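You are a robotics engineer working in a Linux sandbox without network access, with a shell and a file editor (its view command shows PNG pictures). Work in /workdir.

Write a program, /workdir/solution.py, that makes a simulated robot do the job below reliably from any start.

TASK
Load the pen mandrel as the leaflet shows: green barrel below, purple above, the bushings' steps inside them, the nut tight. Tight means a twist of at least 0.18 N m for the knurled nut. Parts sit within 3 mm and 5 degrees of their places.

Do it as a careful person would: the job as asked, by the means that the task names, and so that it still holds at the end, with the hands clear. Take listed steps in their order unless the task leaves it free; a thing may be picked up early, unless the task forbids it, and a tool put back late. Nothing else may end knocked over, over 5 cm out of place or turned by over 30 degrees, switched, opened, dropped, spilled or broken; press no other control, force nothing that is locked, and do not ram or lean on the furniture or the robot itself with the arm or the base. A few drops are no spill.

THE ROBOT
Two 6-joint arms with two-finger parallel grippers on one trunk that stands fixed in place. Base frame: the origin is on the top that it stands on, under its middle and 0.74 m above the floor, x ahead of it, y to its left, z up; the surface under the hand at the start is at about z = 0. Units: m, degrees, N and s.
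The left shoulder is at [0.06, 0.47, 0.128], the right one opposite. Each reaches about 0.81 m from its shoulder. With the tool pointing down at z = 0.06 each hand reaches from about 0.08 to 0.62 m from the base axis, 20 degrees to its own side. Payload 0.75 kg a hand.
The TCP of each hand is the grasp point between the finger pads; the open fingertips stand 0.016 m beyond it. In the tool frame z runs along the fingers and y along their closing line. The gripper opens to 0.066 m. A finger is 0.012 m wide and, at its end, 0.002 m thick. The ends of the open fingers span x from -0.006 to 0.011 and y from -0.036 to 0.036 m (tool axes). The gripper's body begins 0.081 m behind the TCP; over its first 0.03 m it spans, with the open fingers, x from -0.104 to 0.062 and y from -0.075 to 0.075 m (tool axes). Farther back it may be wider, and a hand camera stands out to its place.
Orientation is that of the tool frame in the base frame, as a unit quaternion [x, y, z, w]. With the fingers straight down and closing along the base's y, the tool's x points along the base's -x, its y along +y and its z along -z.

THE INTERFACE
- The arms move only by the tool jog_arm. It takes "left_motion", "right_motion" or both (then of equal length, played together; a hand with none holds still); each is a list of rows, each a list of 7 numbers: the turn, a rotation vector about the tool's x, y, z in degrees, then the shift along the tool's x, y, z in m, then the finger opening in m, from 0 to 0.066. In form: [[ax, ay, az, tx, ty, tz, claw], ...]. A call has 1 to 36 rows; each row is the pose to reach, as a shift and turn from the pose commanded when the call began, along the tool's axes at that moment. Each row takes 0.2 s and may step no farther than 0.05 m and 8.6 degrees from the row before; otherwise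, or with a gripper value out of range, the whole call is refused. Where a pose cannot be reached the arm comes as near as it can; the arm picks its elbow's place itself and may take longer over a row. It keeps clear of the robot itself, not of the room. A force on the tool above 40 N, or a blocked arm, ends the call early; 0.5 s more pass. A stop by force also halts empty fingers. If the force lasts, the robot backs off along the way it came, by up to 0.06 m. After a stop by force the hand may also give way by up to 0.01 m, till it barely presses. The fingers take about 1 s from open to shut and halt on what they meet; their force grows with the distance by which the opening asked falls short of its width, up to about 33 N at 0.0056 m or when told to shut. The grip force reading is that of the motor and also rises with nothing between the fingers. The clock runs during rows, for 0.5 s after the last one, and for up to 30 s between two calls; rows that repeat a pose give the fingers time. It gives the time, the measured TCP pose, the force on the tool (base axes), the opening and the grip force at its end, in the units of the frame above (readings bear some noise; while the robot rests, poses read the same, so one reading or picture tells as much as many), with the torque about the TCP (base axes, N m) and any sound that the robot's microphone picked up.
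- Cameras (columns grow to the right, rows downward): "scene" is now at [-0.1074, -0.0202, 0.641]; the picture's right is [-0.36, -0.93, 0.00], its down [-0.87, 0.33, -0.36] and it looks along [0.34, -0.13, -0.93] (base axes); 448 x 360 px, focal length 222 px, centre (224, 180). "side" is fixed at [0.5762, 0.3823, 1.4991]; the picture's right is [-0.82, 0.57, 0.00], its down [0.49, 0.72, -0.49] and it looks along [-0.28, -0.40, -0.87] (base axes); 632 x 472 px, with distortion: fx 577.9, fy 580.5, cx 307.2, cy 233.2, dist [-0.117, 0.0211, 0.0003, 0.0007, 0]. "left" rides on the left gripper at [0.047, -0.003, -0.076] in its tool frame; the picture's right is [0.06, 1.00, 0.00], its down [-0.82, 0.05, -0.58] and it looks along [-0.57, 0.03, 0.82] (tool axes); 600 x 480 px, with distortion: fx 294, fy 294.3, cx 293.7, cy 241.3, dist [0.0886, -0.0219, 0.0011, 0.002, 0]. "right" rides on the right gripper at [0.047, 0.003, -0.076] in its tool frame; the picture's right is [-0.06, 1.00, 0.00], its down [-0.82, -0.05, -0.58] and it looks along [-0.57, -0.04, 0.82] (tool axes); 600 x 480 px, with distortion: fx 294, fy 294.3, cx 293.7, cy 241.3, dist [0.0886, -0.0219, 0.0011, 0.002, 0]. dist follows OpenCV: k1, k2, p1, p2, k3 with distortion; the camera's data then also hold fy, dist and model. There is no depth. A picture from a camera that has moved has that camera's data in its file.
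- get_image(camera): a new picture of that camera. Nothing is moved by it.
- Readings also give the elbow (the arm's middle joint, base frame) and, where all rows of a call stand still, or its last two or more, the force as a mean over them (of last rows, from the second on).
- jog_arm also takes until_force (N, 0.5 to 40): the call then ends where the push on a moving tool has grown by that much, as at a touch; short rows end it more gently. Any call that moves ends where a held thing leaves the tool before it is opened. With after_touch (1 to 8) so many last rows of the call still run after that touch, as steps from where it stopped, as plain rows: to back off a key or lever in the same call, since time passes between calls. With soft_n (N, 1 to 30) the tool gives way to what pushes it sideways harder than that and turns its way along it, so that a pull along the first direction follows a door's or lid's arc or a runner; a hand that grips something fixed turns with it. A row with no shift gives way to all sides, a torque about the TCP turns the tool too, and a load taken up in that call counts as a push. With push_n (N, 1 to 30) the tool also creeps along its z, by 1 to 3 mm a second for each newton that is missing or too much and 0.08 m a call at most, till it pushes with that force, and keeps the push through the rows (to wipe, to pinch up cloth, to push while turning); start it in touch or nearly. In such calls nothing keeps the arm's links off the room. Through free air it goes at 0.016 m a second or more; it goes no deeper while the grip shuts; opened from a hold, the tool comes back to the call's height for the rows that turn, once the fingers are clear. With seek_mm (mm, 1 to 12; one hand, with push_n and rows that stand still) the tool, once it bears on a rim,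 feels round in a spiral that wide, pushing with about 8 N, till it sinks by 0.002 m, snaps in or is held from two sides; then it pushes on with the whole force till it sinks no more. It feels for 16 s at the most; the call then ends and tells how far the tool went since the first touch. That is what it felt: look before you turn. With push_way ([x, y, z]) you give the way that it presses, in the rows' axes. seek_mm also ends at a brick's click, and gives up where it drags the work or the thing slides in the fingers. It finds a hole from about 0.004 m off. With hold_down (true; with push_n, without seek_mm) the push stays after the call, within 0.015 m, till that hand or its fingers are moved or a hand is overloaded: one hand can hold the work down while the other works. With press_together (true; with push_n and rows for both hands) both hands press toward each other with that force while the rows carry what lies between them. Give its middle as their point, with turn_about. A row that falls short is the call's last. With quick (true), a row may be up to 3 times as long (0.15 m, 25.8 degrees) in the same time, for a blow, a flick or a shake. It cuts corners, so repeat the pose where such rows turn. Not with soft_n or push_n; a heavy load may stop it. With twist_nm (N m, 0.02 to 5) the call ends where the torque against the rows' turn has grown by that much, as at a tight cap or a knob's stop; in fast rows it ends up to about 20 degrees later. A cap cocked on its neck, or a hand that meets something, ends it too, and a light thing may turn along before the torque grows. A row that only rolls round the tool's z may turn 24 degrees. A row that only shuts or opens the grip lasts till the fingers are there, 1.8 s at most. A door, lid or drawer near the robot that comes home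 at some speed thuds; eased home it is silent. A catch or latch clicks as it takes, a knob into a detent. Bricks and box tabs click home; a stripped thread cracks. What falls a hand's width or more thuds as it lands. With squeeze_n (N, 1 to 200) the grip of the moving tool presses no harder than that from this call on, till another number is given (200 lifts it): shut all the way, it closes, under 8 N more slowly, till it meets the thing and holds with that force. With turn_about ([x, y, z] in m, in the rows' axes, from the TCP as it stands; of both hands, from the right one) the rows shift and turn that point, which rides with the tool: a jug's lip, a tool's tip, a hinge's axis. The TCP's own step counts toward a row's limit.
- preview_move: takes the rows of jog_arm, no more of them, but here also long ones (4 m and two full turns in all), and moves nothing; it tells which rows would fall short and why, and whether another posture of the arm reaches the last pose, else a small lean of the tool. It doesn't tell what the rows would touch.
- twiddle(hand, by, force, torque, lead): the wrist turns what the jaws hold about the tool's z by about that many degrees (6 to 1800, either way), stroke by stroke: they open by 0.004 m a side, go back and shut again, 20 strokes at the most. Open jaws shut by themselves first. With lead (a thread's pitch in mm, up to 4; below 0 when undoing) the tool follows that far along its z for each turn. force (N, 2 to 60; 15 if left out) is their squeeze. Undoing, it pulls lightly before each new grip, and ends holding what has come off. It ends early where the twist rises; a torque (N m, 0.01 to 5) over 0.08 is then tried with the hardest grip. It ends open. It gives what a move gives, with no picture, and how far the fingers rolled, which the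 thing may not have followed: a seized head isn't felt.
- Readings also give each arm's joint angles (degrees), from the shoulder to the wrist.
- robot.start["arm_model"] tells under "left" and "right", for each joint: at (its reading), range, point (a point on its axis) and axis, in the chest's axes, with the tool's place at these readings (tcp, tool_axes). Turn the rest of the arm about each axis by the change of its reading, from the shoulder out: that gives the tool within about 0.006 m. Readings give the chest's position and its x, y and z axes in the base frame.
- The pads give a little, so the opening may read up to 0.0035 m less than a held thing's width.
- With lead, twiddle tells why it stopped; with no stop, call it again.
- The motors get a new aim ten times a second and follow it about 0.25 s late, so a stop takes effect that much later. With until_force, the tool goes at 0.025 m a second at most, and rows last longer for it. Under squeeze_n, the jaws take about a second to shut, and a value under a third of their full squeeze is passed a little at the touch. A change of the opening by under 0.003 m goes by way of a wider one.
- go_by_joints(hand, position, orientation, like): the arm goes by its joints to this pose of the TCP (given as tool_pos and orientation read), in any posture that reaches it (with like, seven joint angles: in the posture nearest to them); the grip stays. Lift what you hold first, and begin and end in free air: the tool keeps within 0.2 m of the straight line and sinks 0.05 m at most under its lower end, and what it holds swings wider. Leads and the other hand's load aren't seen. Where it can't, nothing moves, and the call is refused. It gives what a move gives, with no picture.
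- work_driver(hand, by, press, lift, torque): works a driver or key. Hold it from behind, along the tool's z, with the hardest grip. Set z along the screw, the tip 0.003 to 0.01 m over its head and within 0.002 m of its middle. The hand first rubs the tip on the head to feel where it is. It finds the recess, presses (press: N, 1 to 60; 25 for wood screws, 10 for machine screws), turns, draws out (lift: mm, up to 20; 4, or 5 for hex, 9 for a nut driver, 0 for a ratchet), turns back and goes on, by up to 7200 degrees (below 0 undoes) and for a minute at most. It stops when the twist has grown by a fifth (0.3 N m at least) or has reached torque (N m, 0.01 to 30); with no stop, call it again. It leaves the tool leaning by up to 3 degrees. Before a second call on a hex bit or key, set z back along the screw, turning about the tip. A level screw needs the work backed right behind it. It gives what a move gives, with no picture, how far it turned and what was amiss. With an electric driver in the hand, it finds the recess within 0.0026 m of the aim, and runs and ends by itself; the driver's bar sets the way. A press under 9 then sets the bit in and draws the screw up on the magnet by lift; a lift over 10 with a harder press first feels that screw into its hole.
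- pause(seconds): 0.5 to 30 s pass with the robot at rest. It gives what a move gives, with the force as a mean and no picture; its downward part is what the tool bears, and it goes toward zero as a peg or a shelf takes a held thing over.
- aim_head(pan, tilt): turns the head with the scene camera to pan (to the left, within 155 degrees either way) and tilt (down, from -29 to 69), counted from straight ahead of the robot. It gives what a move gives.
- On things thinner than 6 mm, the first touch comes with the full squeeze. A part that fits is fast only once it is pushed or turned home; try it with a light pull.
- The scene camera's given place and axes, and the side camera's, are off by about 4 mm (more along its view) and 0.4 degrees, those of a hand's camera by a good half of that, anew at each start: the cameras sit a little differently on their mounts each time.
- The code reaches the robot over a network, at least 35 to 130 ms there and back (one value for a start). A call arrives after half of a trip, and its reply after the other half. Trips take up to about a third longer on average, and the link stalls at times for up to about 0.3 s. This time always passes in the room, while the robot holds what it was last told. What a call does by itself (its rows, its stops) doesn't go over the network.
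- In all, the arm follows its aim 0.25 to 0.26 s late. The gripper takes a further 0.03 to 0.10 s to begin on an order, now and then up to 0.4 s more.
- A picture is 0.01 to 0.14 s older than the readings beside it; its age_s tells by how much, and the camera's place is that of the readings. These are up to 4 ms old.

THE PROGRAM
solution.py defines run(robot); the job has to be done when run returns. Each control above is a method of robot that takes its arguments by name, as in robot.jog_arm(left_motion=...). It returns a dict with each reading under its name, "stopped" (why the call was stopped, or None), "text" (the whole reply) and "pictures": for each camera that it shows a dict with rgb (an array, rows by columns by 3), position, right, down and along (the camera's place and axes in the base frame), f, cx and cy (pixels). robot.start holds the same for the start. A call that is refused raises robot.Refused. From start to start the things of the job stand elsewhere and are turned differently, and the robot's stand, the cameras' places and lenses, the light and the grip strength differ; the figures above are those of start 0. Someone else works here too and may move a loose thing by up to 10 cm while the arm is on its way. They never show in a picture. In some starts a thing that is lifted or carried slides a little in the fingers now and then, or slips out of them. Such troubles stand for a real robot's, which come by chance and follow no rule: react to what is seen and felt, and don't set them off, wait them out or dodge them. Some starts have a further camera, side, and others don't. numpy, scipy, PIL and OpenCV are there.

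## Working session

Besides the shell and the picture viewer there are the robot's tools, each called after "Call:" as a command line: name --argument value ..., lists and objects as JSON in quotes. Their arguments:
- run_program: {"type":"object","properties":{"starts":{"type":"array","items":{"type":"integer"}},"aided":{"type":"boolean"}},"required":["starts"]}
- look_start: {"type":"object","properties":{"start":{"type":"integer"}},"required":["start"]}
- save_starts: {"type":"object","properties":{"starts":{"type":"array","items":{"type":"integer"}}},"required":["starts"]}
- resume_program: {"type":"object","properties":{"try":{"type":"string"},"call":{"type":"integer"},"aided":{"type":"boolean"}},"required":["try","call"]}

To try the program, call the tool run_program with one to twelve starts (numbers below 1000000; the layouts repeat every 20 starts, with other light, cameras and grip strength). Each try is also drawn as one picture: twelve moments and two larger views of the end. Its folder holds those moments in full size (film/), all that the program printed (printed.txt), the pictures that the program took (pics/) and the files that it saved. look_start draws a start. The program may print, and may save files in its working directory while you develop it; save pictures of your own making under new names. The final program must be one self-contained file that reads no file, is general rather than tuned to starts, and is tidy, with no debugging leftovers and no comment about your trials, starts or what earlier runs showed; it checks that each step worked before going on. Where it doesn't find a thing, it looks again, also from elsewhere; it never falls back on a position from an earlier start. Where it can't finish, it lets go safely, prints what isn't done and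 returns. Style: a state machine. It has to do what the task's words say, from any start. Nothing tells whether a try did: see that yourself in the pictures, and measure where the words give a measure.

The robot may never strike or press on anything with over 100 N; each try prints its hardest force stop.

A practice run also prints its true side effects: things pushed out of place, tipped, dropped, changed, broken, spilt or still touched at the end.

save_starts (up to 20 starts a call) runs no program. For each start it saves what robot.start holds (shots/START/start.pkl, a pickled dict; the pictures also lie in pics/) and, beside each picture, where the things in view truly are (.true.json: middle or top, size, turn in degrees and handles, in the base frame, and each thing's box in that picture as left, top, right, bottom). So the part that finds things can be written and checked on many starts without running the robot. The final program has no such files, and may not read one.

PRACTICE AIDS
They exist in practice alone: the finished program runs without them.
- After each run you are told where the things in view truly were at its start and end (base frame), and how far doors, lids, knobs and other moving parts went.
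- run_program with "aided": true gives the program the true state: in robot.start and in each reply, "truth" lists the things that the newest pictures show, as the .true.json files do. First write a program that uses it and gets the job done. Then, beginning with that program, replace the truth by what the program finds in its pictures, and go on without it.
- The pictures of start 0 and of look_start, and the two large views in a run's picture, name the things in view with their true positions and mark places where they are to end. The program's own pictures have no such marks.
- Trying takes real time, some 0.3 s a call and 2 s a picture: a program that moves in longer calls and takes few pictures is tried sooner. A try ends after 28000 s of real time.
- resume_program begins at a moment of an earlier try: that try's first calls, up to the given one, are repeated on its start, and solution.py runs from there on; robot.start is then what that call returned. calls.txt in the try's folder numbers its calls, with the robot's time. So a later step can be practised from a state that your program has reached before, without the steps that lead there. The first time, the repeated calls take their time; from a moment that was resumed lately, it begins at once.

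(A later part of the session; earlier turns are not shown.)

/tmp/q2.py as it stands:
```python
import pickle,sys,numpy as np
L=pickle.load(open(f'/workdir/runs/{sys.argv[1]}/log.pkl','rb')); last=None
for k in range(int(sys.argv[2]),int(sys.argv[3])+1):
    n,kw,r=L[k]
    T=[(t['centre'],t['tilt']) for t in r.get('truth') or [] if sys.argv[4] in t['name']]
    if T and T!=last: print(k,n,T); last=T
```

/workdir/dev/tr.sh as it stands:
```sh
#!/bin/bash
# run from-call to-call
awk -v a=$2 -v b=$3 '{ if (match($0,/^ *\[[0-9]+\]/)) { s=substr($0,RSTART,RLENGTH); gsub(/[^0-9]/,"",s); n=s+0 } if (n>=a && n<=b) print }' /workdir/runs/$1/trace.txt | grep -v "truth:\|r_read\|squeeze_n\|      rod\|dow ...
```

```bash
cd /workdir/dev; cp -r ../src src_035; F="settle True\|t=.* choose\|line_up\|get_clear\|recover\|take_stock"; ./tr.sh 035_start233 958 1062 | grep -v "$F"; ./tr.sh 035_start234 670 771 | grep -v "$F"; python /tmp/q2.py 035_start234 669 771 "spacer" | head -5;  ./tr.sh 035_start235 568 960 | grep -v "$F";  ./tr.sh 035_start235 1162 1525 | grep -v "$F"; ./tr.sh 035_start232 330 415 | grep -v "$F"; python /tmp/q2.py 035_start232 383 408 "end bush" | cut -c1-48
```

```text
   [958] {} p [ 0.2242 -0.4567  0.2387] f [-0.1, 0.4, -2.6] tz -0.02 w 0.0318 ['heard: thud']
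TEST drop knurled nut
      rise knurled nut None
[962] t=1093.4 search knurled nut
      bare 25 [-50, -40, -70, -60, -80, -30]
no knurled nut is to be had
   [670] {} p [ 0.203  -0.2331  0.2956] f [3.7, 5.9, 3.3] tz 0.0 w 0.0231 ['heard: thud']
TEST drop black spacer
      rise black spacer None
[674] t=735.8 search black spacer
      bare 25 [-60, -50, -70, -80]
      fallen 0.17 [ 0.075 -0.66   0.008] -> [ 0.074 -0.665  0.006] tilt 90 yaw -2
      fallen 0.17 [ 0.1   -0.791  0.008] -> [ 0.096 -0.782  0.006] tilt 90 yaw 168
      fallen 0.17 [ 0.095 -0.919  0.008] -> [ 0.091 -0.928  0.008] tilt 90 yaw -98
      fallen 0.15 [ 0.081 -0.764  0.008] -> [ 0.078 -0.762  0.003] tilt 0 yaw 0
      fallen 0.15 [ 0.047 -0.786  0.008] -> [ 0.049 -0.775  0.017] tilt 90 yaw 180
      fallen 0.16 [ 0.205 -0.748  0.008] -> [ 0.211 -0.758  0.006] tilt 90 yaw 98
      fallen 0.19 [ 0.029 -0.122  0.008] -> [ 0.031 -0.123  0.018] tilt 90 yaw 178
no black spacer is to be had
669 jog_arm [([0.165, -0.118, 0.045], 0), ([0.2, -0.23, 0.06], 0)]
670 jog_arm [([0.018, -0.03, 0.011], 6), ([0.2, -0.23, 0.06], 0)]
671 jog_arm [([0.018, -0.031, 0.01], 0), ([0.2, -0.23, 0.06], 0)]
      rise upper end bushing None
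[572] t=562.4 search upper end bushing
      bare 25 [-40, -50, -60, -80, -70, -30]
      fallen 0.81 [ 0.205 -0.071  0.024] -> [ 0.205 -0.071  0.025] tilt 180 yaw -18
      fallen 0.29 [ 0.205 -0.071  0.025] -> [ 0.189 -0.059  0.03 ] tilt 90 yaw 180
      true [([0.217, -0.132, 0.025], 0)]
      fallen 0.37 [ 0.373 -0.086  0.008] -> [ 0.377 -0.089  0.012] tilt 90 yaw 90
      fallen 0.37 [ 0.377 -0.089  0.012] -> [ 0.379 -0.094  0.007] tilt 90 yaw 90
      true [([0.217, -0.132, 0.025], 0)]
      fallen 0.37 [ 0.334 -0.5    0.008] -> [ 0.342 -0.498  0.008] tilt 90 yaw 168
      fallen 0.36 [ 0.342 -0.498  0.008] -> [ 0.342 -0.498  0.009] tilt 90 yaw 168
      true [([0.217, -0.132, 0.025], 0)]
      fallen 0.35 [ 0.38  -0.112  0.022] -> [ 0.379 -0.093  0.006] tilt 90 yaw 88
      fallen 0.22 [ 0.109 -0.917  0.008] -> [ 0.104 -0.928  0.006] tilt 90 yaw 78
      fallen 0.20 [ 0.216 -0.744  0.008] -> [ 0.214 -0.745  0.002] tilt 180 yaw -18
      fallen 0.40 [ 0.513 -0.519  0.008] -> [ 0.509 -0.516  0.01 ] tilt 90 yaw -100
      fallen 0.40 [ 0.509 -0.516  0.01 ] -> [ 0.507 -0.516  0.016] tilt 90 yaw -100
      true [([0.217, -0.132, 0.025], 0)]
      fallen 0.19 [ 0.059 -0.783  0.008] -> [ 0.062 -0.787  0.016] tilt 90 yaw -3
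no upper end bushing is to be had
      rise upper end bushing None
[736] t=788.4 search upper end bushing
      bare 25 [-50, -40, -60, -80, -70, -30]
      fallen 0.85 [ 0.221 -0.132  0.026] -> [ 0.221 -0.132  0.025] tilt 180 yaw -18
      fallen 0.77 [ 0.221 -0.132  0.025] -> [ 0.221 -0.132  0.025] tilt 180 yaw -18
      true [([0.217, -0.132, 0.025], 0)]
[859] t=902.9 approach upper end bushing
      gap 10.7      hold swing 0 lean -32 edge -0.5 
      locate_fallen 0.96 by [-0.4 -0.7  0. ]
      gap 11.0      hold swing 0 lean -32 edge -0.5 
[864] t=923.0 pick_up upper end bushing
      locate_fallen 1.00 by [-0.7  0.4  0. ]
[869] t=929.2 carry upper end bushing
[869] t=929.2 lay_out upper end bushing
[870] t=929.2 put_down upper end bushing
   [876] {'until_force': 15} p [ 0.2256 -0.7564  0.0205] f [-0.2, 1.8, 9.2] tz -0.02 w 0.0144 
      fallen 0.51 [ 0.227 -0.757  0.011] -> [ 0.225 -0.758  0.008] tilt 90 yaw -30
      true [([0.223, -0.753, 0.008], 90)]
[902] t=961.2 approach upper end bushing
      gap 27.0      hold swing 0 lean 0 edge -0.5 LIES 30
      locate_fallen 0.50 by [0. 0. 0.]
      gap 27.0      hold swing 0 lean 0 edge -0.5 LIES 30
[907] t=981.2 pick_up upper end bushing
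      locate_fallen 0.50 by [0. 0. 0.]
[919] t=992.9 carry upper end bushing
[919] t=992.9 lay_out upper end bushing
[920] t=992.9 put_down upper end bushing
   [924] {'until_force': 15} p [ 0.1176 -0.795   0.0194] f [0.6, -1.4, 4.1] tz 0.05 w 0.0148 
      fallen 0.60 [ 0.114 -0.791  0.008] -> [ 0.114 -0.791  0.008] tilt 90 yaw -50
      true [([0.113, -0.786, 0.008], 90)]
[950] t=1020.4 approach upper end bushing
      gap 64.8      hold swing 0 lean -32 edge -0.5 LIES 30
      locate_fallen 0.48 by [-0.5  0.6 -0. ]
      gap 65.1      hold swing 0 lean -32 edge -0.5 LIES 31
[955] t=1041.3 pick_up upper end bushing
      locate_fallen 0.46 by [ 0. -0.  0.]
   [1162] {} p [ 0.2106 -0.3334  0.2966] f [-3.1, -2.8, -4.9] tz 0.04 w 0.0318 ['heard: thud']
TEST drop knurled nut
      rise knurled nut None
[1166] t=1288.0 search knurled nut
      bare 25 [-50, -40, -60, -80, -70, -30]
      fallen 0.81 [ 0.224 -0.333  0.016] -> [ 0.219 -0.337  0.027] tilt 90 yaw 23
      fallen 0.72 [ 0.219 -0.337  0.027] -> [ 0.219 -0.337  0.027] tilt 90 yaw 23
      true [([0.215, -0.336, 0.027], 90)]
[1289] t=1402.0 approach knurled nut
      gap 22.7      hold swing -90 lean 0 edge -0.5 LIES -107
      locate_fallen 0.66 by [0.7 0.2 0. ]
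      gap 23.3      hold swing -90 lean 0 edge -0.5 LIES -107
[1294] t=1426.4 pick_up knurled nut
      locate_fallen 0.59 by [-0.7 -0.2  0. ]
[1302] t=1434.4 carry knurled nut
[1302] t=1434.4 lay_out knurled nut
[1303] t=1434.4 put_down knurled nut
   [1308] {'until_force': 15} p [ 0.1165 -0.795   0.0253] f [0.4, -2.0, 2.8] tz 0.06 w 0.0177 
      fallen 0.80 [ 0.116 -0.793  0.014] -> [ 0.115 -0.793  0.014] tilt 90 yaw 40
      true [([0.114, -0.788, 0.013], 90)]
[1334] t=1468.8 approach knurled nut
      gap 103.7      hold swing -180 lean 40 edge -0.5 LIES -60
      locate_fallen 0.78 by [0.9 0.6 0. ]
      gap 102.9      hold swing -180 lean 40 edge -0.5 LIES -60
[1339] t=1491.5 pick_up knurled nut
      locate_fallen 0.69 by [0. 0. 0.]
[1348] t=1500.7 carry knurled nut
[1348] t=1500.7 lay_out knurled nut
[1349] t=1500.7 put_down knurled nut
the part left the fingers
      rise knurled nut None
[1356] t=1518.8 search knurled nut
      bare 25 [-50, -40, -60, -30, -70, -80]
      fallen 0.95 [ 0.066 -0.817  0.008] -> [ 0.065 -0.819  0.007] tilt 0 yaw 0
      fallen 0.93 [ 0.065 -0.819  0.007] -> [ 0.063 -0.821  0.009] tilt 180 yaw -18
      true [([0.062, -0.816, 0.009], 180)]
[1482] t=1611.4 approach knurled nut
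      gap 45.5      hold swing 0 lean -32 edge -0.5 
      locate_fallen 0.87 by [ 0.   0.8 -0. ]
      gap 46.0      hold swing 0 lean -32 edge -0.5 
[1487] t=1631.5 pick_up knurled nut
      locate_fallen 0.84 by [-0.7  0.   0. ]
[1495] t=1639.8 carry knurled nut
[1495] t=1639.8 lay_out knurled nut
[1496] t=1639.8 put_down knurled nut
   [1499] {'until_force': 15} p [ 0.2255 -0.7559  0.0278] f [-1.4, 0.3, 6.7] tz 0.16 w 0.027 
      fallen 0.38 [ 0.229 -0.758  0.016] -> [ 0.208 -0.745  0.012] tilt 90 yaw -35
      true [([0.207, -0.74, 0.009], 0)]
no knurled nut is to be had
Not done: knurled nut
[334] t=264.9 carry lower end bushing
[334] t=264.9 lay_out lower end bushing
[335] t=264.9 put_down lower end bushing
   [340] {'until_force': 15} p [ 0.1163 -0.7929  0.0219] f [0.4, 1.9, 12.7] tz 0.04 w 0.0146 
      fallen 0.56 [ 0.119 -0.797  0.008] -> [ 0.118 -0.794  0.009] tilt 90 yaw -48
      true [([0.123, -0.79, 0.008], 90)]
[367] t=298.1 approach lower end bushing
      gap 67.2      hold swing 0 lean -32 edge -0.5 LIES 32
      locate_fallen 0.50 by [0. 0. 0.]
      gap 67.2      hold swing 0 lean -32 edge -0.5 LIES 32
[372] t=317.2 pick_up lower end bushing
      locate_fallen 0.50 by [0. 0. 0.]
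[381] t=325.8 carry lower end bushing
      held 0.77 foot by [-0.4  0.1  3.1] axis [-49.1   0. ] -> [-49.  -0.]
[384] t=335.1 thread lower end bushing
   [391] {'until_force': 18} p [ 0.1918 -0.2386  0.2526] f [-1.1, -1.4, 11.3] tz -0.01 w 0.015 
[391] t=342.1 feel_in lower end bushing
   [392] {'push_n': 8, 'seek_mm': 4} p [ 0.1942 -0.2366  0.1664] f [1.7, 2.9, 4.7] tz 0.07 w 0.015 ['the right tool went since the first touch: [0.0016, 0.0016, -0.0857]'
the lower end bushing does not find the rod's tip
[393] t=354.6 carry lower end bushing
      held 0.80 foot by [-0.1  0.   0.3] axis [-49.  -0.] -> [-49.   -0.1]
[395] t=356.8 thread lower end bushing
   [398] {'until_force': 18} p [ 0.1907 -0.2413  0.2526] f [-0.1, 0.2, 9.1] tz 0.0 w 0.015 
[398] t=360.5 feel_in lower end bushing
   [399] {'push_n': 8, 'seek_mm': 4} p [ 0.194  -0.2367  0.1694] f [1.7, 3.6, 3.0] tz 0.04 w 0.015 ['the right tool went since the first touch: [0.0025, 0.0041, -0.0827]'
the lower end bushing does not find the rod's tip
[400] t=374.1 carry lower end bushing
      held 0.77 foot by [-0.1 -0.   0.2] axis [-49.   -0.1] -> [-49.1  -0.1]
[402] t=376.3 thread lower end bushing
   [405] {'until_force': 18} p [ 0.1899 -0.2405  0.2526] f [0.2, 0.6, 7.5] tz -0.01 w 0.015 
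[405] t=380.3 feel_in lower end bushing
   [406] {'push_n': 8, 'seek_mm': 4} p [ 0.1941 -0.2388  0.1726] f [1.6, 4.4, 6.3] tz 0.07 w 0.015 ['the right tool went since the first touch: [0.0037, 0.0011, -0.0795]'
[406] t=391.9 lower lower end bushing
[406] t=391.9 lean_to lower end bushing
   [407] {'until_force': 18} p [ 0.1937 -0.2404  0.1867] f [3.0, 5.1, -7.2] tz -0.01 w 0.015 
   [413] {'until_force': 18} p [ 0.1941 -0.2367  0.1214] f [-2.8, 1.1, 6.7] tz 0.01 w 0.0145 
[413] t=403.1 let_go lower end bushing
[415] t=406.6 check lower end bushing
      rise lower end bushing 1.2
383 jog_arm [([0.197, -0.233, 0.259], 1)]
385 jog_arm [([0.198, -0.234, 0.25], 1)]
386 jog_arm [([0.197, -0.236, 0.252], 0)]
387 jog_arm [([0.198, -0.234, 0.251], 1)]
388 jog_arm [([0.198, -0.236, 0.252], 1)]
389 jog_arm [([0.198, -0.234, 0.252], 0)]
390 jog_arm [([0.198, -0.234, 0.252], 1)]
391 jog_arm [([0.198, -0.232, 0.247], 1)]
392 jog_arm [([0.2, -0.23, 0.161], 1)]
393 jog_arm [([0.199, -0.23, 0.296], 1)]
394 jog_arm [([0.195, -0.238, 0.265], 1)]
396 jog_arm [([0.198, -0.234, 0.255], 1)]
397 jog_arm [([0.197, -0.235, 0.252], 0)]
398 jog_arm [([0.197, -0.235, 0.247], 1)]
399 jog_arm [([0.2, -0.23, 0.164], 1)]
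400 jog_arm [([0.202, -0.231, 0.296], 0)]
401 jog_arm [([0.196, -0.233, 0.264], 0)]
403 jog_arm [([0.198, -0.236, 0.252], 1)]
404 jog_arm [([0.197, -0.235, 0.252], 0)]
405 jog_arm [([0.196, -0.234, 0.247], 1)]
406 jog_arm [([0.2, -0.232, 0.168], 1)]
407 jog_arm [([0.2, -0.234, 0.182], 1)]
408 jog_arm [([0.2, -0.233, 0.182], 1)]
```

```bash
cd /workdir; ls; ls src dev; wc -l src/*.py; cat src/g_job.py
```

```text
dev
pics
runs
shots
solution.py
src
start0
tools_show.py
view
dev:
after.sh
base.py
build.py
cache.py
cal1.pkl
cal14.pkl
cal16.pkl
cal2.pkl
cal3.pkl
cal6.pkl
calls.py
dbg.py
e1.py
e2.py
e3.py
e4.py
e5.py
e6.py
e7.py
ed.py
f1.py
f2.py
f3.py
fit0.pkl
grab_held.py
grab_survey.py
h1.py
hand.py
hb.py
kin.py
land.py
lf.py
logwrap.py
mk32.py
mont.py
nut.py
o1
o2
off.py
over.py
p.py
pv.py
reach.py
replay.py
s2.py
s3.py
search032.pkl
search034.pkl
setlib.py
src_028
src_029
src_035
ss.py
stats.py
t1.py
t10.py
t11.py
t12.py
t13.py
t14.py
t15.py
t16.py
t17.py
t18.py
t19.py
t2.py
t20.py
t21.py
t22.py
t23.py
t24.py
t25.py
t26.py
t27.py
t3.py
t4.py
t5.py
t6.py
t63.py
t6b.py
t7.py
t8.py
t9.py
tail.py
tail_drop.py
tail_drop2.py
tail_eba.py
tail_fling.py
tail_lay.py
tail_map.py
tail_mix.py
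tail_set.py
tail_slip.py
th.py
thlib.py
tl.py
tl2.py
tl3.py
tr.sh
trace.py
ts.py
vis.py

src:
a_geometry.py
b_things.py
c_picture.py
d_arm.py
e_scene.py
f_parts.py
g_job.py
  241 src/a_geometry.py
   75 src/b_things.py
  125 src/c_picture.py
  270 src/d_arm.py
  174 src/e_scene.py
  266 src/f_parts.py
  705 src/g_job.py
 1856 total


# ---------------------------------------------------------------- the job

OVER_TIP = 0.038        # how high fingers and parts pass over the rod's tip
ELBOW_ROOM = 0.065      # and how high the elbow does
UPRIGHT_DEPTH = 0.075   # how far below the tip the upright hand may go
LEAN = 47               # the lean at which the hand passes beside the rod
LEANING_DEPTH = 0.119   # how far below the tip the leaning hand may go
FLAT_DEPTH = 0.045      # and how far the hand that leans still more
LEANS = (-32, -16, 0, 14, 27, 40)   # the leans that the hand can take near the ground
PADS = np.array([3, 0, 7]) * MM
PAD_TIPS = np.array([2.5, 0, 11.5]) * MM
OPEN = 0.045
FULL_GRIP, RUNNING_GRIP, LIGHT_GRIP = 200, 15, 4
STROKE = 288            # how far one stroke turns the nut
SEATING_TORQUE = 0.1
TIGHT_TORQUE = 0.28     # the 0.18 N m that the nut needs, and the wrist's friction that shows in the reading
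PATIENCE = 8            # how many troubles one part may give


class Job:
    """The state machine. Each state is a method that returns the next one."""

    def __init__(self, robot):
        self.robot, self.arm = robot, Arm(robot)
        self.scene = None
        self.loose = []         # the parts that are still on the board
        self.homes = []         # the kinds and feet of the parts as they stood at first, on pegs and in sockets
        self.pictures = []      # the pictures of the last search
        self.bare = []          # the places of the table that it showed to be bare, the barest first
        self.part = None        # the loose part that is wanted next
        self.hold = None        # the hand's swing and lean for taking it, and the point of the pads that is to meet it
        self.misses = []        # the swings and leans with which it was not got
        self.tip = None         # the rod's tip, as the hand camera last showed it from above
        self.placed = None      # the part that is on the rod but not yet on its seat
        self.strokes = 0        # how often the nut has been gripped and turned
        self.tight = False
        self.troubles = [0] * (len(ORDER) + 1)

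    # What is known

    @property
    def loaded(self):
        return self.scene.loaded if self.scene else 0

    @property
    def kind(self):
        return ORDER[self.loaded]

    @property
    def yaw(self):
        """The hand's heading at the rod."""
        return self.arm.outward(self.scene.foot)

    @property
    def seat(self):
        """The part that is wanted next, as it is to sit on the rod."""
        return self.scene.seats()[self.loaded]

    def held(self):
        return self.arm.held.out_of(*self.arm.pose)

    def held_lean(self):
        return upright_lean(self.arm.held.axis)

    def can_thread(self, axis):
        """Whether the wanted part can be set on the rod, if it is held with this axis in the tool's frame."""
        return abs(axis[1]) < 0.5 and -25 < upright_lean(axis) < (30 if self.kind.squat else 70)

    def laying(self, axis):
        """For a part held with this axis: the least tilt at which it can be left to rest, and the lean for that."""
        options = []
        for lean in range(LEANS[0], LEANS[-1] + 1, 2):
            tilt = angle(tool_axes(0, lean) @ axis, UP)
            for rest, slack in ((0, 25 if self.kind.squat else 4), (90, 25), (180, 4)):
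                options.append((abs(tilt - rest) > slack, rest, round(abs(tilt - rest)), abs(lean), lean))
        _, rest, *_, lean = min(options)
        return rest, lean

    def clearance(self, pose, but=None):
        """The gap between the arm, with its hand at this pose, and the things on the board or behind it."""
        scene = self.scene
        solids = [*scene.stand()[1:], *scene.stack(), *(part.likeliest for part in self.loose if part is not but)]
        balls = [[*(solid.foot + solid.axis * height), solid.body.radius] for solid in solids
                 for height in np.arange(solid.body.length - 5 * MM, 0, -8 * MM)]
        balls += [[*(scene.foot + heading(yaw) * (DISC.radius - 0.011) + 0.011 * UP), 0.011]
                  for yaw in range(0, 360, 10)]
        for kind, foot in self.homes:
            if not (but and apart(foot, but.likeliest.foot) < 5 * MM):
                socket = [[*(foot + heading(scene.yaw + yaw) * 0.012), 7 * MM] for yaw in range(45, 360, 90)]
                balls += socket if kind.socketed else [[*(foot + 5 * MM * UP), kind.body.bore]]
        (edge, yaw), huge = scene.behind(*scene.leaflet), 10.0
        balls += [[*(edge + huge * unit(heading(yaw) - UP * LEAFLET_SLANT)), huge]]
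        return min(self.arm.gap(pose, np.array(balls)), self.arm.forearm(pose)[-1, 2] - scene.tip[2] - ELBOW_ROOM)

    def is_free(self, pose):
        """Whether the empty hand can go straight to a pose."""
        arm = self.arm
        return (not arm.held and all(self.clearance(step) > 0.025 for step in arm.path([pose], 0.02))
                and arm.in_reach(pose))

    # Moving

    def passing_height(self, axes):
        """The height at which a tool with these axes, and what it holds, passes over the rod's tip."""
        corners = [[0, 0, 0.016], [0.075, 0, -0.06], *([self.arm.held.foot] if self.arm.held else [])]
        return self.scene.tip[2] + OVER_TIP - (corners @ axes[2]).min()

    def route(self, pose):
        """The poses that lead up, over the rod's tip and down to this one."""
        arm = self.arm
        height = max(self.passing_height(axes) for axes in (arm.axes, pose[1], tool_axes(0)))
        ends, yaws = [], [arm.outward(arm.position), arm.outward(pose[0])]
        for (position, axes), yaw in zip((arm.pose, pose), yaws):
            over = at_height(arm.shoulder + heading(yaw) * np.clip(apart(position, arm.shoulder), 0.17, 0.4), height)
            clear = position + (over - position) * [0.3, 0.3, 0]
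            aloft = tool_axes(bearing(axes[:, 1]) - 90) if axes[2, 0] > 0 else axes
            unwound = [(over, tool_axes(yaw))] if angle(axes[:, 1], heading(yaw + 90)) > 45 else []
            ends.append([(at_height(position, max(position[2], 0.05)), axes),
                         (at_height(clear, max(position[2], 0.12)), axes), (over, aloft), *unwound])
        arc = [(at_height(arm.shoulder + heading(yaw) * 0.28, height), tool_axes(yaw))
               for yaw in np.linspace(*yaws, int(np.ptp(yaws) / 60) + 2)[1:-1]]
        return [*ends[0], *arc, *reversed(ends[1]), pose]

    def go(self, pose, direct=False):
        if not self.arm.move(*([pose] if direct else self.route(pose))):
            raise Trouble("the hand did not get where it was sent")

    def over_rod(self, turn_by=0, back=0.0):
        yaw = self.yaw + turn_by
        axes = tool_axes(yaw)
        return at_height(self.scene.foot - heading(yaw) * back, self.passing_height(axes)), axes

    def beside_rod(self, height=0.16):
        return at_height(self.scene.foot - heading(self.yaw) * 0.05, height), tool_axes(self.yaw, LEAN)

    def carrying(self, foot, lean=None):
        """The pose that holds the part's foot at this point; the part is upright unless a lean is given."""
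        axes = tool_axes(self.yaw, self.held_lean() if lean is None else lean)
        return foot - axes @ self.arm.held.foot, axes

    def down_to(self, foot):
        """Lowers the held part till its foot is at this point or it bears on something. Gives what is left."""
        for _ in range(2):
            if self.arm.move(self.carrying(foot), pace=0.005, until_force=18):
                break
        return self.held().foot[2] - foot[2]

    def feel_in(self, spread):
        """Rubs the held part round on what it bears on, till it sinks in."""
        self.arm.stay(2, push_n=8, seek_mm=spread, push_way=(-UP @ self.arm.axes).tolist())
        self.arm.lag = np.zeros(6)

    def lean_to(self, lean):
        """Swings the hand about the held part, which stays on the rod and turns between the pads."""
        arm, held = self.arm, self.arm.held
        grip = (PADS - held.foot) @ held.axis
        pads, centre = held.foot + grip * held.axis, self.tip - 0.05 * UP
        self.down_to(centre - grip * UP)
        arm.stay(3, squeeze_n=LIGHT_GRIP)
        slack = np.degrees(2 * (held.body.bore - SHAFT.radius) / held.body.length) * np.sign(lean - self.held_lean())
        leans = np.linspace(self.held_lean(), lean + slack, int(abs(lean - self.held_lean()) / 3) + 3)
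        for part in np.array_split([*leans[1:], lean + slack / 2, lean], 3):
            if not arm.follow([(centre - tool_axes(self.yaw, to) @ pads, tool_axes(self.yaw, to)) for to in part]):
                raise Trouble("the hand could not lean over")
        arm.stay(3, squeeze_n=FULL_GRIP)
        axes = tool_axes(self.yaw, lean)
        arm.held = Solid(held.body, centre - grip * UP).into(centre - axes @ pads, axes)

    def let_go(self):
        """Opens the fingers and takes the hand off the rod."""
        arm = self.arm
        arm.held = None
        arm.grip(OPEN)
        if angle(arm.axes[:, 2], -UP) > LEAN - 10:
            self.go(self.beside_rod(arm.position[2] + 0.015), direct=True)
        else:
            self.go((at_height(arm.position, self.over_rod()[0][2]), arm.axes), direct=True)

    # Looking

    def look(self):
        picture = self.arm.picture()
        picture.balance(self.scene.board_points())
        return picture

    def board_views(self):
        """Poses from which the hand camera looks over the board, two on either side of the mandrel."""
        middle, yaw = self.scene.behind(-5 * MM, 0)
        for along in (0.19, 0.12, -0.12, -0.19):
            yield at_height(middle + heading(yaw + 90) * along, 0.17), tool_axes(yaw)

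    def table_views(self):
        """Poses from which the hand camera looks over all that is in reach; they differ from search to search."""
        for radius, lean, step in ((0.16, -8, 44), (0.27, 0, -28), (0.36, 8, 22)):
            for yaw in np.arange(-80, 100, abs(step))[::np.sign(step)] + 7 * (self.troubles[self.loaded] % 3):
                yield at_height(self.arm.shoulder + heading(yaw) * radius, 0.3), tool_axes(yaw, lean)

    def close_views(self, point):
        """Poses from which the hand camera looks at a point from several sides, from as near as there is room."""
        for swing in (-110, -55, 0, 55, 110):
            yaw = self.arm.outward(point) + swing
            poses = [(point + height * UP - back * heading(yaw), tool_axes(yaw, lean)) for height, back, lean in
                     ((0.07, 0, 0), (0.07, 0.03, 15), (0.08, -0.02, -18), (0.13, 0.04, 0), (0.13, 0.08, 15))]
            yield from islice(filter(self.can_visit, poses), 1)

    def can_visit(self, pose):
        return self.clearance(pose) > 0.01 and self.arm.in_reach(*self.route(pose))

    def tour(self, poses):
        """Pictures from those of the poses that can be reached."""
        if not self.arm.held:
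            self.arm.claw = self.arm.WIDE
        for pose in filter(self.can_visit, poses):
            self.arm.move(*([pose] if self.is_free(pose) else self.route(pose)))
            if self.arm.reply["stopped"]:
                raise Trouble("the hand was stopped on its way")
            yield self.look()

    def inspect(self, point):
        """Looks from close by whether the wanted part rests at a point, and how. Gives how well it fits."""
        self.pictures += self.tour(self.close_views(point))
        merit, solid = weigh_fallen(self.pictures, self.kind, point, self.scene)
        if merit > 0.42:
            self.loose.append(Sighting({self.kind: merit}, {self.kind: solid}))
        return merit

    def sight_part(self, picture, kind, reach):
        """The wanted part, taken to be of this kind, where the picture shows it, and how well it fits."""
        solid = self.part.solid[kind]
        return locate(picture, kind, solid, reach) if solid.upright else locate_fallen(picture, kind, solid, self.scene)

    def sight_rod(self, picture, hidden_by=()):
        """Lays the stand and what is on it over the picture. Gives the twist about the tip that this takes."""
        scene = self.scene
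        stand = scene.stand_edges(picture.eye, hidden_by)
        edges = np.vstack([stand, *scene.stack_edges(picture.eye, hidden_by)])
        ways = np.vstack([shifts_along(*np.diag([2, 2, 0.7]) * MM), turns_about(*np.diag([0.5, 0.5, 0.01]))])
        start = climb(lambda trials, width: picture.support(moved(edges, trials @ ways, scene.tip), width),
                      np.full(6, 1.2), (4, 3, 2.5, 2, 1.5, 1.2, 1))
        by = refine(picture, edges, scene.tip, ways, start)
        fit = max(picture.agreement(moved(rows, by, scene.tip)) for rows in (stand, edges))
        if fit < 0.45 or np.linalg.norm(by[3:]) > 6 * MM:
            raise Moved("the mandrel is not where it was")
        return by

    def view_stack(self):
        """A picture of the mandrel from the side, with its camera placed by the stand."""
        pose = self.beside_rod(max(0.16, self.seat.foot[2] - 0.04))
        self.go(pose, direct=angle(self.arm.axes[:, 2], pose[1][:, 2]) < 10)
        picture = self.look()
        by = self.sight_rod(picture)
        back = turn(-by[:3])
        picture.eye = self.scene.tip + back @ (picture.eye - self.scene.tip - by[3:])
        picture.axes = back @ picture.axes
        return picture

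    def rise(self, picture):
        """How far the part that is wanted next sits above its seat; None if it isn't on the rod."""
        solid = self.seat
        edges = outline(self.kind, solid, picture.eye, [self.scene.stand()[2]])
        play = solid.body.bore - SHAFT.radius
        trials = np.array([[*(heading(self.yaw + 90)[:2] * side), lift] for side in np.linspace(-play, play, 9)
                           for lift in np.arange(-4, 16, 0.25) * MM])
        level = np.abs(edges[:, 5]) < 0.5
        merit = sum(picture.support(shifted(edges[which], trials)) for which in (level, ~level)) / 2
< truncated lines 399-507 >
...."""
        if solid.upright:
            yield from self.standing_holds()
        if self.at_home() and not self.misses:
            return
        swings = range(-180, 180, 20 if not solid.lies else 90 if abs(solid.axis[2]) < 0.2 else 180)
        start = (bearing(solid.axis) - self.arm.outward(solid.middle)) * solid.lies
        for swing, lean in product(swings, LEANS):
            for share in (0, -0.2, 0.2) if solid.lies and swing % 180 == 0 else (0,):
                pads = (PADS if solid.upright else PAD_TIPS) + share * solid.body.length * tool_axes(0, lean)[0]
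                twisting = angle(heading(start + swing), heading(0))
                yield 30 + twisting / 30 + abs(lean) / 12 + 15 * abs(share), (swing, lean, pads)

    def choose_hold(self):
        """Finds a hold that is in reach, and as cheap and as clear of everything as may be. Tells if there is one."""
        solid, options = self.part.solid[self.kind], []
        for cost, hold in self.holds(solid):
            self.set_hold(hold)
            gaps = [self.clearance(self.grasp(lift), self.part) for lift in (0, 0.05, 0.12)]
            if gaps[0] > (4 if self.at_home() else -2) * MM and min(gaps[1:]) > 4 * MM:
                axis = self.as_held(self.grasp()).axis
                crowding = max(0.0, 15 - min(gaps) / MM) + 4 * max(0.0, 4 - gaps[0] / MM)
                detour = 0 if self.can_thread(axis) else 4 + self.laying(axis)[0] / 9
                options.append((cost + crowding + detour + 20 * self.misses.count(hold[:2]), hold))
        for margin in (3 * MM, 0.0):
            for _, hold in sorted(options, key=lambda option: option[0]):
                self.set_hold(hold)
                position, axes = self.grasp()
                if self.arm.in_reach(*self.route((position - heading(self.arm.outward(position)) * margin, axes))):
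                    return True
        return False

    def pass_over(self, reason):
        print(f"what was taken for the {self.kind.name} {reason}")
        self.loose.remove(self.part)
        return self.choose

    def approach(self):
        """Goes over the part and makes sure of it from close by."""
        part = self.part
        if not self.choose_hold():
            return self.pass_over("is out of reach")
        self.go(self.grasp(0.05))
        picture = self.look()
        close = {kind: self.sight_part(picture, kind, 9 * MM) for kind in part.solid}
        if max(merit for _, merit in close.values()) < 0.45:
            return self.pass_over("is not there")
        for kind, (solid, merit) in close.items():
            part.solid[kind], part.merit[kind] = solid, (2 * part.merit[kind] + merit) / 3
        return self.line_up if self.pick_out() is part else self.choose

    def line_up(self):
        """Chooses the hold anew from over the part, where the arm's reach is better known."""
        swing, lean, _ = self.hold
        if not self.choose_hold():
            return self.pass_over("is out of reach")
        if self.hold[:2] != (swing, lean):
            self.go(self.grasp(0.05), direct=abs(self.hold[0] - swing) <= 15)
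        return self.pick_up

    def pick_up(self):
        arm, part, kind = self.arm, self.part, self.kind
        arm.move(self.grasp(0.012), pace=0.008)
        arm.settle(self.grasp(0.012), within=2.5 * MM, tries=2)
        part.solid[kind], merit = self.sight_part(self.look(), kind, 5 * MM)
        if merit < 0.4:
            raise Trouble(f"the {kind.name} is not where it was")
        self.misses.append(self.hold[:2])
        for spare in (0.0, 2 * MM, 4 * MM):
            if arm.move(self.grasp(spare=spare)):
                break
        if arm.settle(self.grasp(spare=spare), within=1 * MM, tries=7) > 4.5 * MM:
            raise Trouble(f"the fingers do not get round the {kind.name}")
        arm.ease()
        arm.grip(0.0, squeeze_n=FULL_GRIP)
        if abs(arm.opening + 0.5 * MM - self.width()) > 3.5 * MM:
            raise Trouble(f"the {kind.name} is not between the fingers")
        arm.held = self.as_held(arm.pose)
        self.loose.remove(part)
        self.placed, self.misses = None, []
        if not arm.move(raised(arm.pose, 0.02), pace=0.005):
            arm.move(self.grasp(0.02), pace=0.005)
        return self.carry

    def put_down(self, pose):
        """Lowers the held part till the hand is at this pose or the part bears on something, and lets go."""
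        arm = self.arm
        self.go(raised(pose, 0.05))
        arm.move(raised(pose, 0.012), pace=0.008)
        arm.settle(raised(pose, 0.012), within=2 * MM, tries=2)
        arm.move(pose, pace=0.003, until_force=15)
        arm.ease()
        arm.held = None
        arm.grip(self.width() + 0.011)

    def lay_out(self):
        """Puts a part that is held the wrong way on the bare table, turned as far toward upright as it will stay."""
        arm, held = self.arm, self.arm.held
        self.try_again(f"the {self.kind.name} cannot be set up")
        _, lean = self.laying(held.axis)
        for place in self.bare or bare_places(list(self.tour(self.table_views())), self.scene, arm.shoulder):
            axes = tool_axes(arm.outward(place) + 30, lean)
            solid = held.out_of(place, axes)
            pose = place - solid.lowest * UP, axes
            if self.clearance(pose) > 0.04 and self.can_visit(pose):
                self.put_down(pose)
                self.pictures = []
                self.inspect(solid.middle - solid.lowest * UP)
                return self.choose
        raise Trouble(f"there is no room to turn the {self.kind.name}")

    def carry(self):
        """Takes the part over the rod, and measures there where both of them are."""
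        arm = self.arm
        if not self.can_thread(arm.held.axis):
            return self.lay_out
        above = OVER_TIP if self.held_lean() < LEAN else 0.015
        self.go(self.carrying(self.scene.tip + above * UP, max(self.held_lean(), 0)))
        picture = self.look()
        solid, merit = locate_held(picture, self.held(), arm.axes, arm.position + arm.axes @ PADS)
        if merit < 0.4:
            raise Trouble(f"the {self.kind.name} is not to be seen in the fingers")
        arm.held = solid.into(*arm.pose)
        self.tip = self.scene.tip + self.sight_rod(picture, [solid])[3:] * [1, 1, 0]
        return self.start_nut if self.kind is NUT else self.thread

    # The states that load it

    def set_on_tip(self, depth, slack):
        """Lowers the held part over the rod's tip by depth, and feels for the bore if it is short by over slack."""
        over = self.carrying(self.tip + 4 * MM * UP)
        self.arm.move(raised(over, 0.015), over, pace=0.012)
        self.arm.settle(over)
        if self.down_to(self.tip - depth * UP) > slack:
            self.feel_in(4)
            foot = self.held().foot
            if apart(foot, self.tip) > self.kind.body.bore + 2 * MM or foot[2] > self.tip[2] - depth + slack:
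                raise Trouble(f"the {self.kind.name} does not find the rod's tip")
            self.tip = at_height(foot, self.tip[2])

    def thread(self):
        """Slips the part over the rod's tip."""
        self.set_on_tip(7 * MM, 3.5 * MM)
        deeper = self.tip - 0.018 * UP
        if self.held().foot[2] > deeper[2] and self.down_to(deeper) > 6 * MM:
            raise Trouble(f"the {self.kind.name} does not go on the rod")
        self.placed = self.held()
        return self.lower

    def lower(self):
        """Slides the part down to its seat, or as near to it as the hand may go, and lets go."""
        arm = self.arm
        seat = at_height(self.tip, self.seat.foot[2])
        depth = UPRIGHT_DEPTH if self.held_lean() < LEAN else FLAT_DEPTH
        if self.carrying(seat)[0][2] < self.tip[2] - depth - 0.01:
            self.lean_to(LEAN)
            depth = LEANING_DEPTH
        short = max(0.0, self.tip[2] - depth - self.carrying(seat)[0][2])
        if self.kind in (GREEN, PURPLE):
            self.down_to(seat + (STEP + 4 * MM) * UP)
            arm.settle(self.carrying(seat + (STEP + 4 * MM) * UP), within=0.5 * MM)
        if self.down_to(seat + (short + 1 * MM) * UP) > 2.8 * MM and self.kind.sunk:
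            self.feel_in(3)
        self.let_go()
        return self.check

    def check(self):
        """Looks from the side whether the part has reached its seat."""
        rise = self.rise(self.view_stack())
        if rise is None:
            raise Trouble(f"the {self.kind.name} is not on the rod")
        self.placed = Solid(self.kind.body, at_height(self.tip, self.seat.foot[2] + rise))
        if rise > 2.5 * MM or (self.kind is NUT and not self.tight):
            return self.reseat
        self.scene.loaded += 1
        return self.choose if self.loaded < len(ORDER) else self.finish

    def reseat(self):
        """Takes hold again of a part that is not home, and works it down."""
        arm = self.arm
        self.try_again(f"the {self.kind.name} does not go down to its seat")
        if self.kind is NUT:
            self.tight = False
            self.go(self.at_nut(0))
            return self.run_down
        axes = tool_axes(self.yaw, LEAN)
        pose = self.placed.middle - axes @ PADS, axes
        self.go((pose[0] - heading(self.yaw) * 0.035, axes), direct=True)
        arm.move(pose, pace=0.01)
        arm.settle(pose)
        arm.grip(0.0, squeeze_n=FULL_GRIP)
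        arm.held = self.placed.into(*pose)
        self.feel_in(3)
        self.let_go()
        return self.check

    # The states that screw the nut on

    def at_nut(self, swing, ahead=0.0):
        yaw = self.yaw + swing
        return self.placed.foot + 0.019 * UP + ahead * heading(yaw), tool_axes(yaw)

    def take_nut(self, squeeze, ahead=0.0):
        """Winds the wrist back, centres the hand on the nut by pictures from two sides, and grips it."""
        arm, nut = self.arm, self.placed
        self.strokes += 1
        if self.strokes > 18:
            raise Trouble("the nut does not get tight")
        arm.move(self.at_nut(-20))
        for swing in (60, 150):
            arm.move(self.at_nut(swing))
            arm.settle(self.at_nut(swing), tries=2)
            seen, merit = locate(self.look(), NUT, nut, 6 * MM)
            if merit < 0.4:
                raise Trouble("the nut is not on the rod's tip")
            closing = heading(self.yaw + swing + 90)
            nut.foot = nut.foot + closing * ((seen.foot - nut.foot) @ closing)
        arm.settle(self.at_nut(150, ahead), within=0.4 * MM)
        arm.grip(0.0, squeeze_n=squeeze)
        if abs(arm.opening + 2 * MM - 2 * NUT.body.radius) > 4 * MM:
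            raise Trouble("the nut is not between the fingers")

    def start_nut(self):
        """Sets the nut on the rod's tip and gives it its first turn."""
        arm = self.arm
        self.set_on_tip(3 * MM, 2.7 * MM)
        position, axes = arm.pose
        spins = turn(-np.radians(np.arange(5, 121, 5))[:, None] * UP)
        arm.follow([(self.tip + spin @ (position - self.tip), spin @ axes) for spin in spins])
        self.placed, arm.held = Solid(NUT.body, self.tip - 2 * MM * UP), None
        arm.grip(OPEN)
        return self.run_down

    def run_down(self):
        """Turns the nut by one stroke, with a grip that slips before the stand would turn."""
        arm, nut = self.arm, self.placed
        self.take_nut(RUNNING_GRIP)
        free = arm.roll(STROKE, 36, twist_nm=SEATING_TORQUE)
        arm.grip(OPEN)
        lowest = self.seat.foot[2] - 2 * MM
        nut.foot[2] = max(lowest, nut.foot[2] - free * THREAD_PITCH * STROKE / 360)
        return self.run_down if free and nut.foot[2] > lowest else self.tighten

    def tighten(self):
        """Turns the nut slowly with the hardest grip, till the wrist feels the twist that makes it tight."""
        arm = self.arm
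        self.take_nut(FULL_GRIP, PADS[0])
        torques = []
        while len(torques) < 12 and not self.tight:
            arm.roll(2, 2)
            torques.append(arm.torque[2])
            self.tight = sum(torque > TIGHT_TORQUE for torque in torques) > 1
        arm.grip(OPEN)
        if not self.tight:
            return self.tighten if max(torques) > 1.5 * SEATING_TORQUE else self.run_down
        self.scene.foot = self.scene.foot + (self.placed.foot - self.tip) * [1, 1, 0]
        self.tip = at_height(self.placed.foot, self.tip[2])
        self.let_go()
        return self.check

    def finish(self):
        self.go(self.over_rod(0, 0.1))
        return self.report

    def report(self):
        if self.loaded < len(ORDER):
            print("Not done:", ", ".join(kind.name for kind in ORDER[self.loaded:]))
        return None

    # The states that deal with troubles

    def try_again(self, complaint):
        """Counts a further try at the part that is wanted next, and complains if there have been too many."""
        self.troubles[self.loaded] += 1
        if self.troubles[self.loaded] > PATIENCE:
            raise Trouble(complaint)

    def after(self, trouble):
        """The state that follows a trouble."""
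        print(trouble)
        self.troubles[self.loaded] += 1
        if isinstance(trouble, Lost):
            self.arm.held = None
        if self.troubles[self.loaded] > PATIENCE:
            return self.give_up if self.troubles[self.loaded] < PATIENCE + 4 else self.report
        return self.back_off if isinstance(trouble, Moved) else self.recover

    def get_clear(self):
        """Lets go of a part that is on the rod, and lifts the hand."""
        arm = self.arm
        if not arm.claw and (self.placed or not arm.held):
            arm.held = None
            arm.grip(min(arm.opening + 0.012, OPEN))
        if self.scene:
            arm.move(*self.route(arm.pose)[:3], pace=0.02)
        if not arm.held:
            arm.grip(OPEN)

    def recover(self):
        self.get_clear()
        return self.carry if self.arm.held else self.take_stock

    def back_off(self):
        """Takes the arm out of the head's view, to find the mandrel anew."""
        self.get_clear()
        self.arm.move((at_height(self.arm.shoulder + heading(0) * 0.3, 0.32), tool_axes(0)))
        return self.find_mandrel

    def take_stock(self):
        """Looks whether the part that was wanted last is on the rod."""
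        if self.loaded == len(ORDER):
            return self.finish
        return self.search if self.rise(self.view_stack()) is None else self.check

    def give_up(self):
        """Leaves a held part on the rod or where it was taken from, and lifts the hand."""
        if self.arm.held and not self.placed:
            self.put_down(self.grasp())
        self.get_clear()
        return self.report


def run(robot):
    job = Job(robot)
    state = job.find_mandrel
    while state:
        try:
            state = state()
        except (Trouble, robot.Refused) as trouble:
            state = job.after(trouble)
```

```bash
cd /workdir; sed -n 275,400p src/g_job.py
```

```text
            if head:
                self.robot.aim_head(pan=head[0], tilt=head[1])
            scene = find_scene(Picture(self.robot.get_image(camera="scene")["pictures"]["scene"]))
            if scene:
                scene.loaded, self.scene = self.loaded, scene
                return self.survey
        raise Moved("the mandrel is not to be seen")

    def survey(self):
        """Corrects the arm's readings against pictures of the stand and the board, and finds the parts in them."""
        arm, pictures = self.arm, []
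        fingers = arm.held or arm.find_fingers(arm.picture())
        for picture in self.tour([self.over_rod(), self.over_rod(80), self.over_rod(-70, 0.02), self.beside_rod(),
                                  *self.board_views()]):
            if not fingers:
                fingers = arm.find_fingers(arm.picture())
                arm.place(picture, arm.errors)
            pictures.append(picture)
            doubt = 2 if len(pictures) == 1 else 1
            align(picture, self.scene.edges, doubt * np.repeat([np.radians(1.5), 4 * MM], 3))
            calibrate(arm, self.scene, pictures)
        fits = [picture.agreement(self.scene.edges(picture.eye)) for picture in pictures]
        if not fingers or len(fits) < 3 or np.median(fits) < 0.45:
            raise Moved("the pictures do not agree with the arm's readings")
        self.tip = self.scene.tip
        self.loose = find_parts(pictures, self.scene, set(ORDER[self.loaded:]))
        self.homes = [(kind, part.solid[kind].foot) for kind, part in assign(self.loose, ORDER[self.loaded:])]
        return self.carry if arm.held else self.take_stock if any(self.troubles) else self.choose

    def search(self):
        """Looks over the board and the table for parts of the wanted kind, wherever and however they rest."""
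        scene, kind, shoulder = self.scene, self.kind, self.arm.shoulder
        self.loose = [part for other, part in assign(self.loose, ORDER[self.loaded:]) if other is not kind]
        self.pictures = list(self.tour([*self.table_views(), *self.board_views()]))
        self.bare = bare_places(self.pictures, scene, shoulder)
        known, found = [*scene.stand()[1:], *scene.stack(), *(part.likeliest for part in self.loose)], 0
        points = [point for point in stray_spots(self.pictures, kind, scene, known)
                  if 0.11 < apart(point, shoulder) < 0.62]
        for point in points[:8]:
            merit, solid = weigh_fallen(self.pictures, kind, point, scene)
            if merit > LEAST_MERIT and all(apart(solid.middle, part.likeliest.middle) > 0.012 for part in self.loose):
                found += self.inspect(solid.middle) > 0.48
            if found == ORDER[self.loaded:].count(kind):
                break
        return self.choose

    def pick_out(self):
        parts = [part for kind, part in assign(self.loose, ORDER[self.loaded:]) if kind is self.kind]
        if not parts:
            raise Trouble(f"no {self.kind.name} is to be had")
        return min(parts, key=lambda part: apart(part.likeliest.foot, self.arm.shoulder))

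    def choose(self):
        self.part = self.pick_out()
        return self.approach

    # The states that fetch a part

    def grasp(self, lift=0.0, spare=0.0):
        """The pose for taking the wanted part, or one that is so far above it, or so much farther from the arm."""
        solid, (swing, lean, pads) = self.part.solid[self.kind], self.hold
        outward = self.arm.outward(solid.middle)
        yaw = (bearing(solid.axis) if solid.lies else outward) + swing
        axes = tool_axes(yaw, lean)
        height = self.kind.grip + 6 * MM * abs(axes[2, 0]) if solid.upright else solid.body.belly
        point = solid.middle if self.by_its_ends() else solid.foot + solid.axis * height
        aside = heading(yaw) * (heading(yaw) @ heading(outward)) * (spare + min(0.4 * lift, 6 * MM))
        return point + lift * UP + aside - axes @ pads, axes

    def by_its_ends(self):
        return self.part.solid[self.kind].lies and abs(self.hold[0]) == 90

    def width(self):
        """How wide the wanted part is between the fingers."""
        return self.kind.body.length if self.by_its_ends() else 2 * self.kind.body.radius

    def as_held(self, pose):
        """The wanted part in the frame of a tool that shuts on it at this pose."""
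        held = self.part.solid[self.kind].into(*pose)
        held = held.reversed() if self.kind.reversible and held.axis[2] > 0 else held
        held.axis[1] = round(held.axis[1])
        held.foot[1] -= held.middle[1]
        return Solid(held.body, held.foot, unit(held.axis))

    def at_home(self):
        solid = self.part.solid[self.kind]
        return solid.upright and any(apart(foot, solid.foot) < 5 * MM for _, foot in self.homes)

    def set_hold(self, hold):
        self.hold = hold
        self.arm.claw = OPEN if self.at_home() else self.width() + 0.011

    def standing_holds(self):
        """The ways to take a part that stands, each with a cost. Near the arm's foot the pads' edge has to do."""
        holds = [(swing, lean, 0) for swing in range(-90, 91, 10) for lean in (0, -8, -16, 12, 24)]
        holds += [(swing, lean, edge) for swing in range(-12, 13, 3) for lean in (0, -16) for edge in (0, 2, 3.5, 5)]
        for swing, lean, edge in dict.fromkeys(holds):
            pads = PADS * [self.kind is not NUT, 1, 1] + [edge * MM, 0, 0]
            yield abs(swing) / 8 + abs(lean) / 4 + edge + 15 * (lean > 0), (swing, lean, pads)

    def holds(self, solid):
        """All ways to take a part, each with a cost. One that lies is taken across its axis or by its ends."""
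        if solid.upright:
            yield from self.standing_holds()
        if self.at_home() and not self.misses:
            return
        swings = range(-180, 180, 20 if not solid.lies else 90 if abs(solid.axis[2]) < 0.2 else 180)
        start = (bearing(solid.axis) - self.arm.outward(solid.middle)) * solid.lies
        for swing, lean in product(swings, LEANS):
            for share in (0, -0.2, 0.2) if solid.lies and swing % 180 == 0 else (0,):
                pads = (PADS if solid.upright else PAD_TIPS) + share * solid.body.length * tool_axes(0, lean)[0]
                twisting = angle(heading(start + swing), heading(0))
                yield 30 + twisting / 30 + abs(lean) / 12 + 15 * abs(share), (swing, lean, pads)

    def choose_hold(self):
        """Finds a hold that is in reach, and as cheap and as clear of everything as may be. Tells if there is one."""
        solid, options = self.part.solid[self.kind], []
        for cost, hold in self.holds(solid):
            self.set_hold(hold)
            gaps = [self.clearance(self.grasp(lift), self.part) for lift in (0, 0.05, 0.12)]
            if gaps[0] > (4 if self.at_home() else -2) * MM and min(gaps[1:]) > 4 * MM:
                axis = self.as_held(self.grasp()).axis
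                crowding = max(0.0, 15 - min(gaps) / MM) + 4 * max(0.0, 4 - gaps[0] / MM)
                detour = 0 if self.can_thread(axis) else 4 + self.laying(axis)[0] / 9
                options.append((cost + crowding + detour + 20 * self.misses.count(hold[:2]), hold))
        for margin in (3 * MM, 0.0):
```

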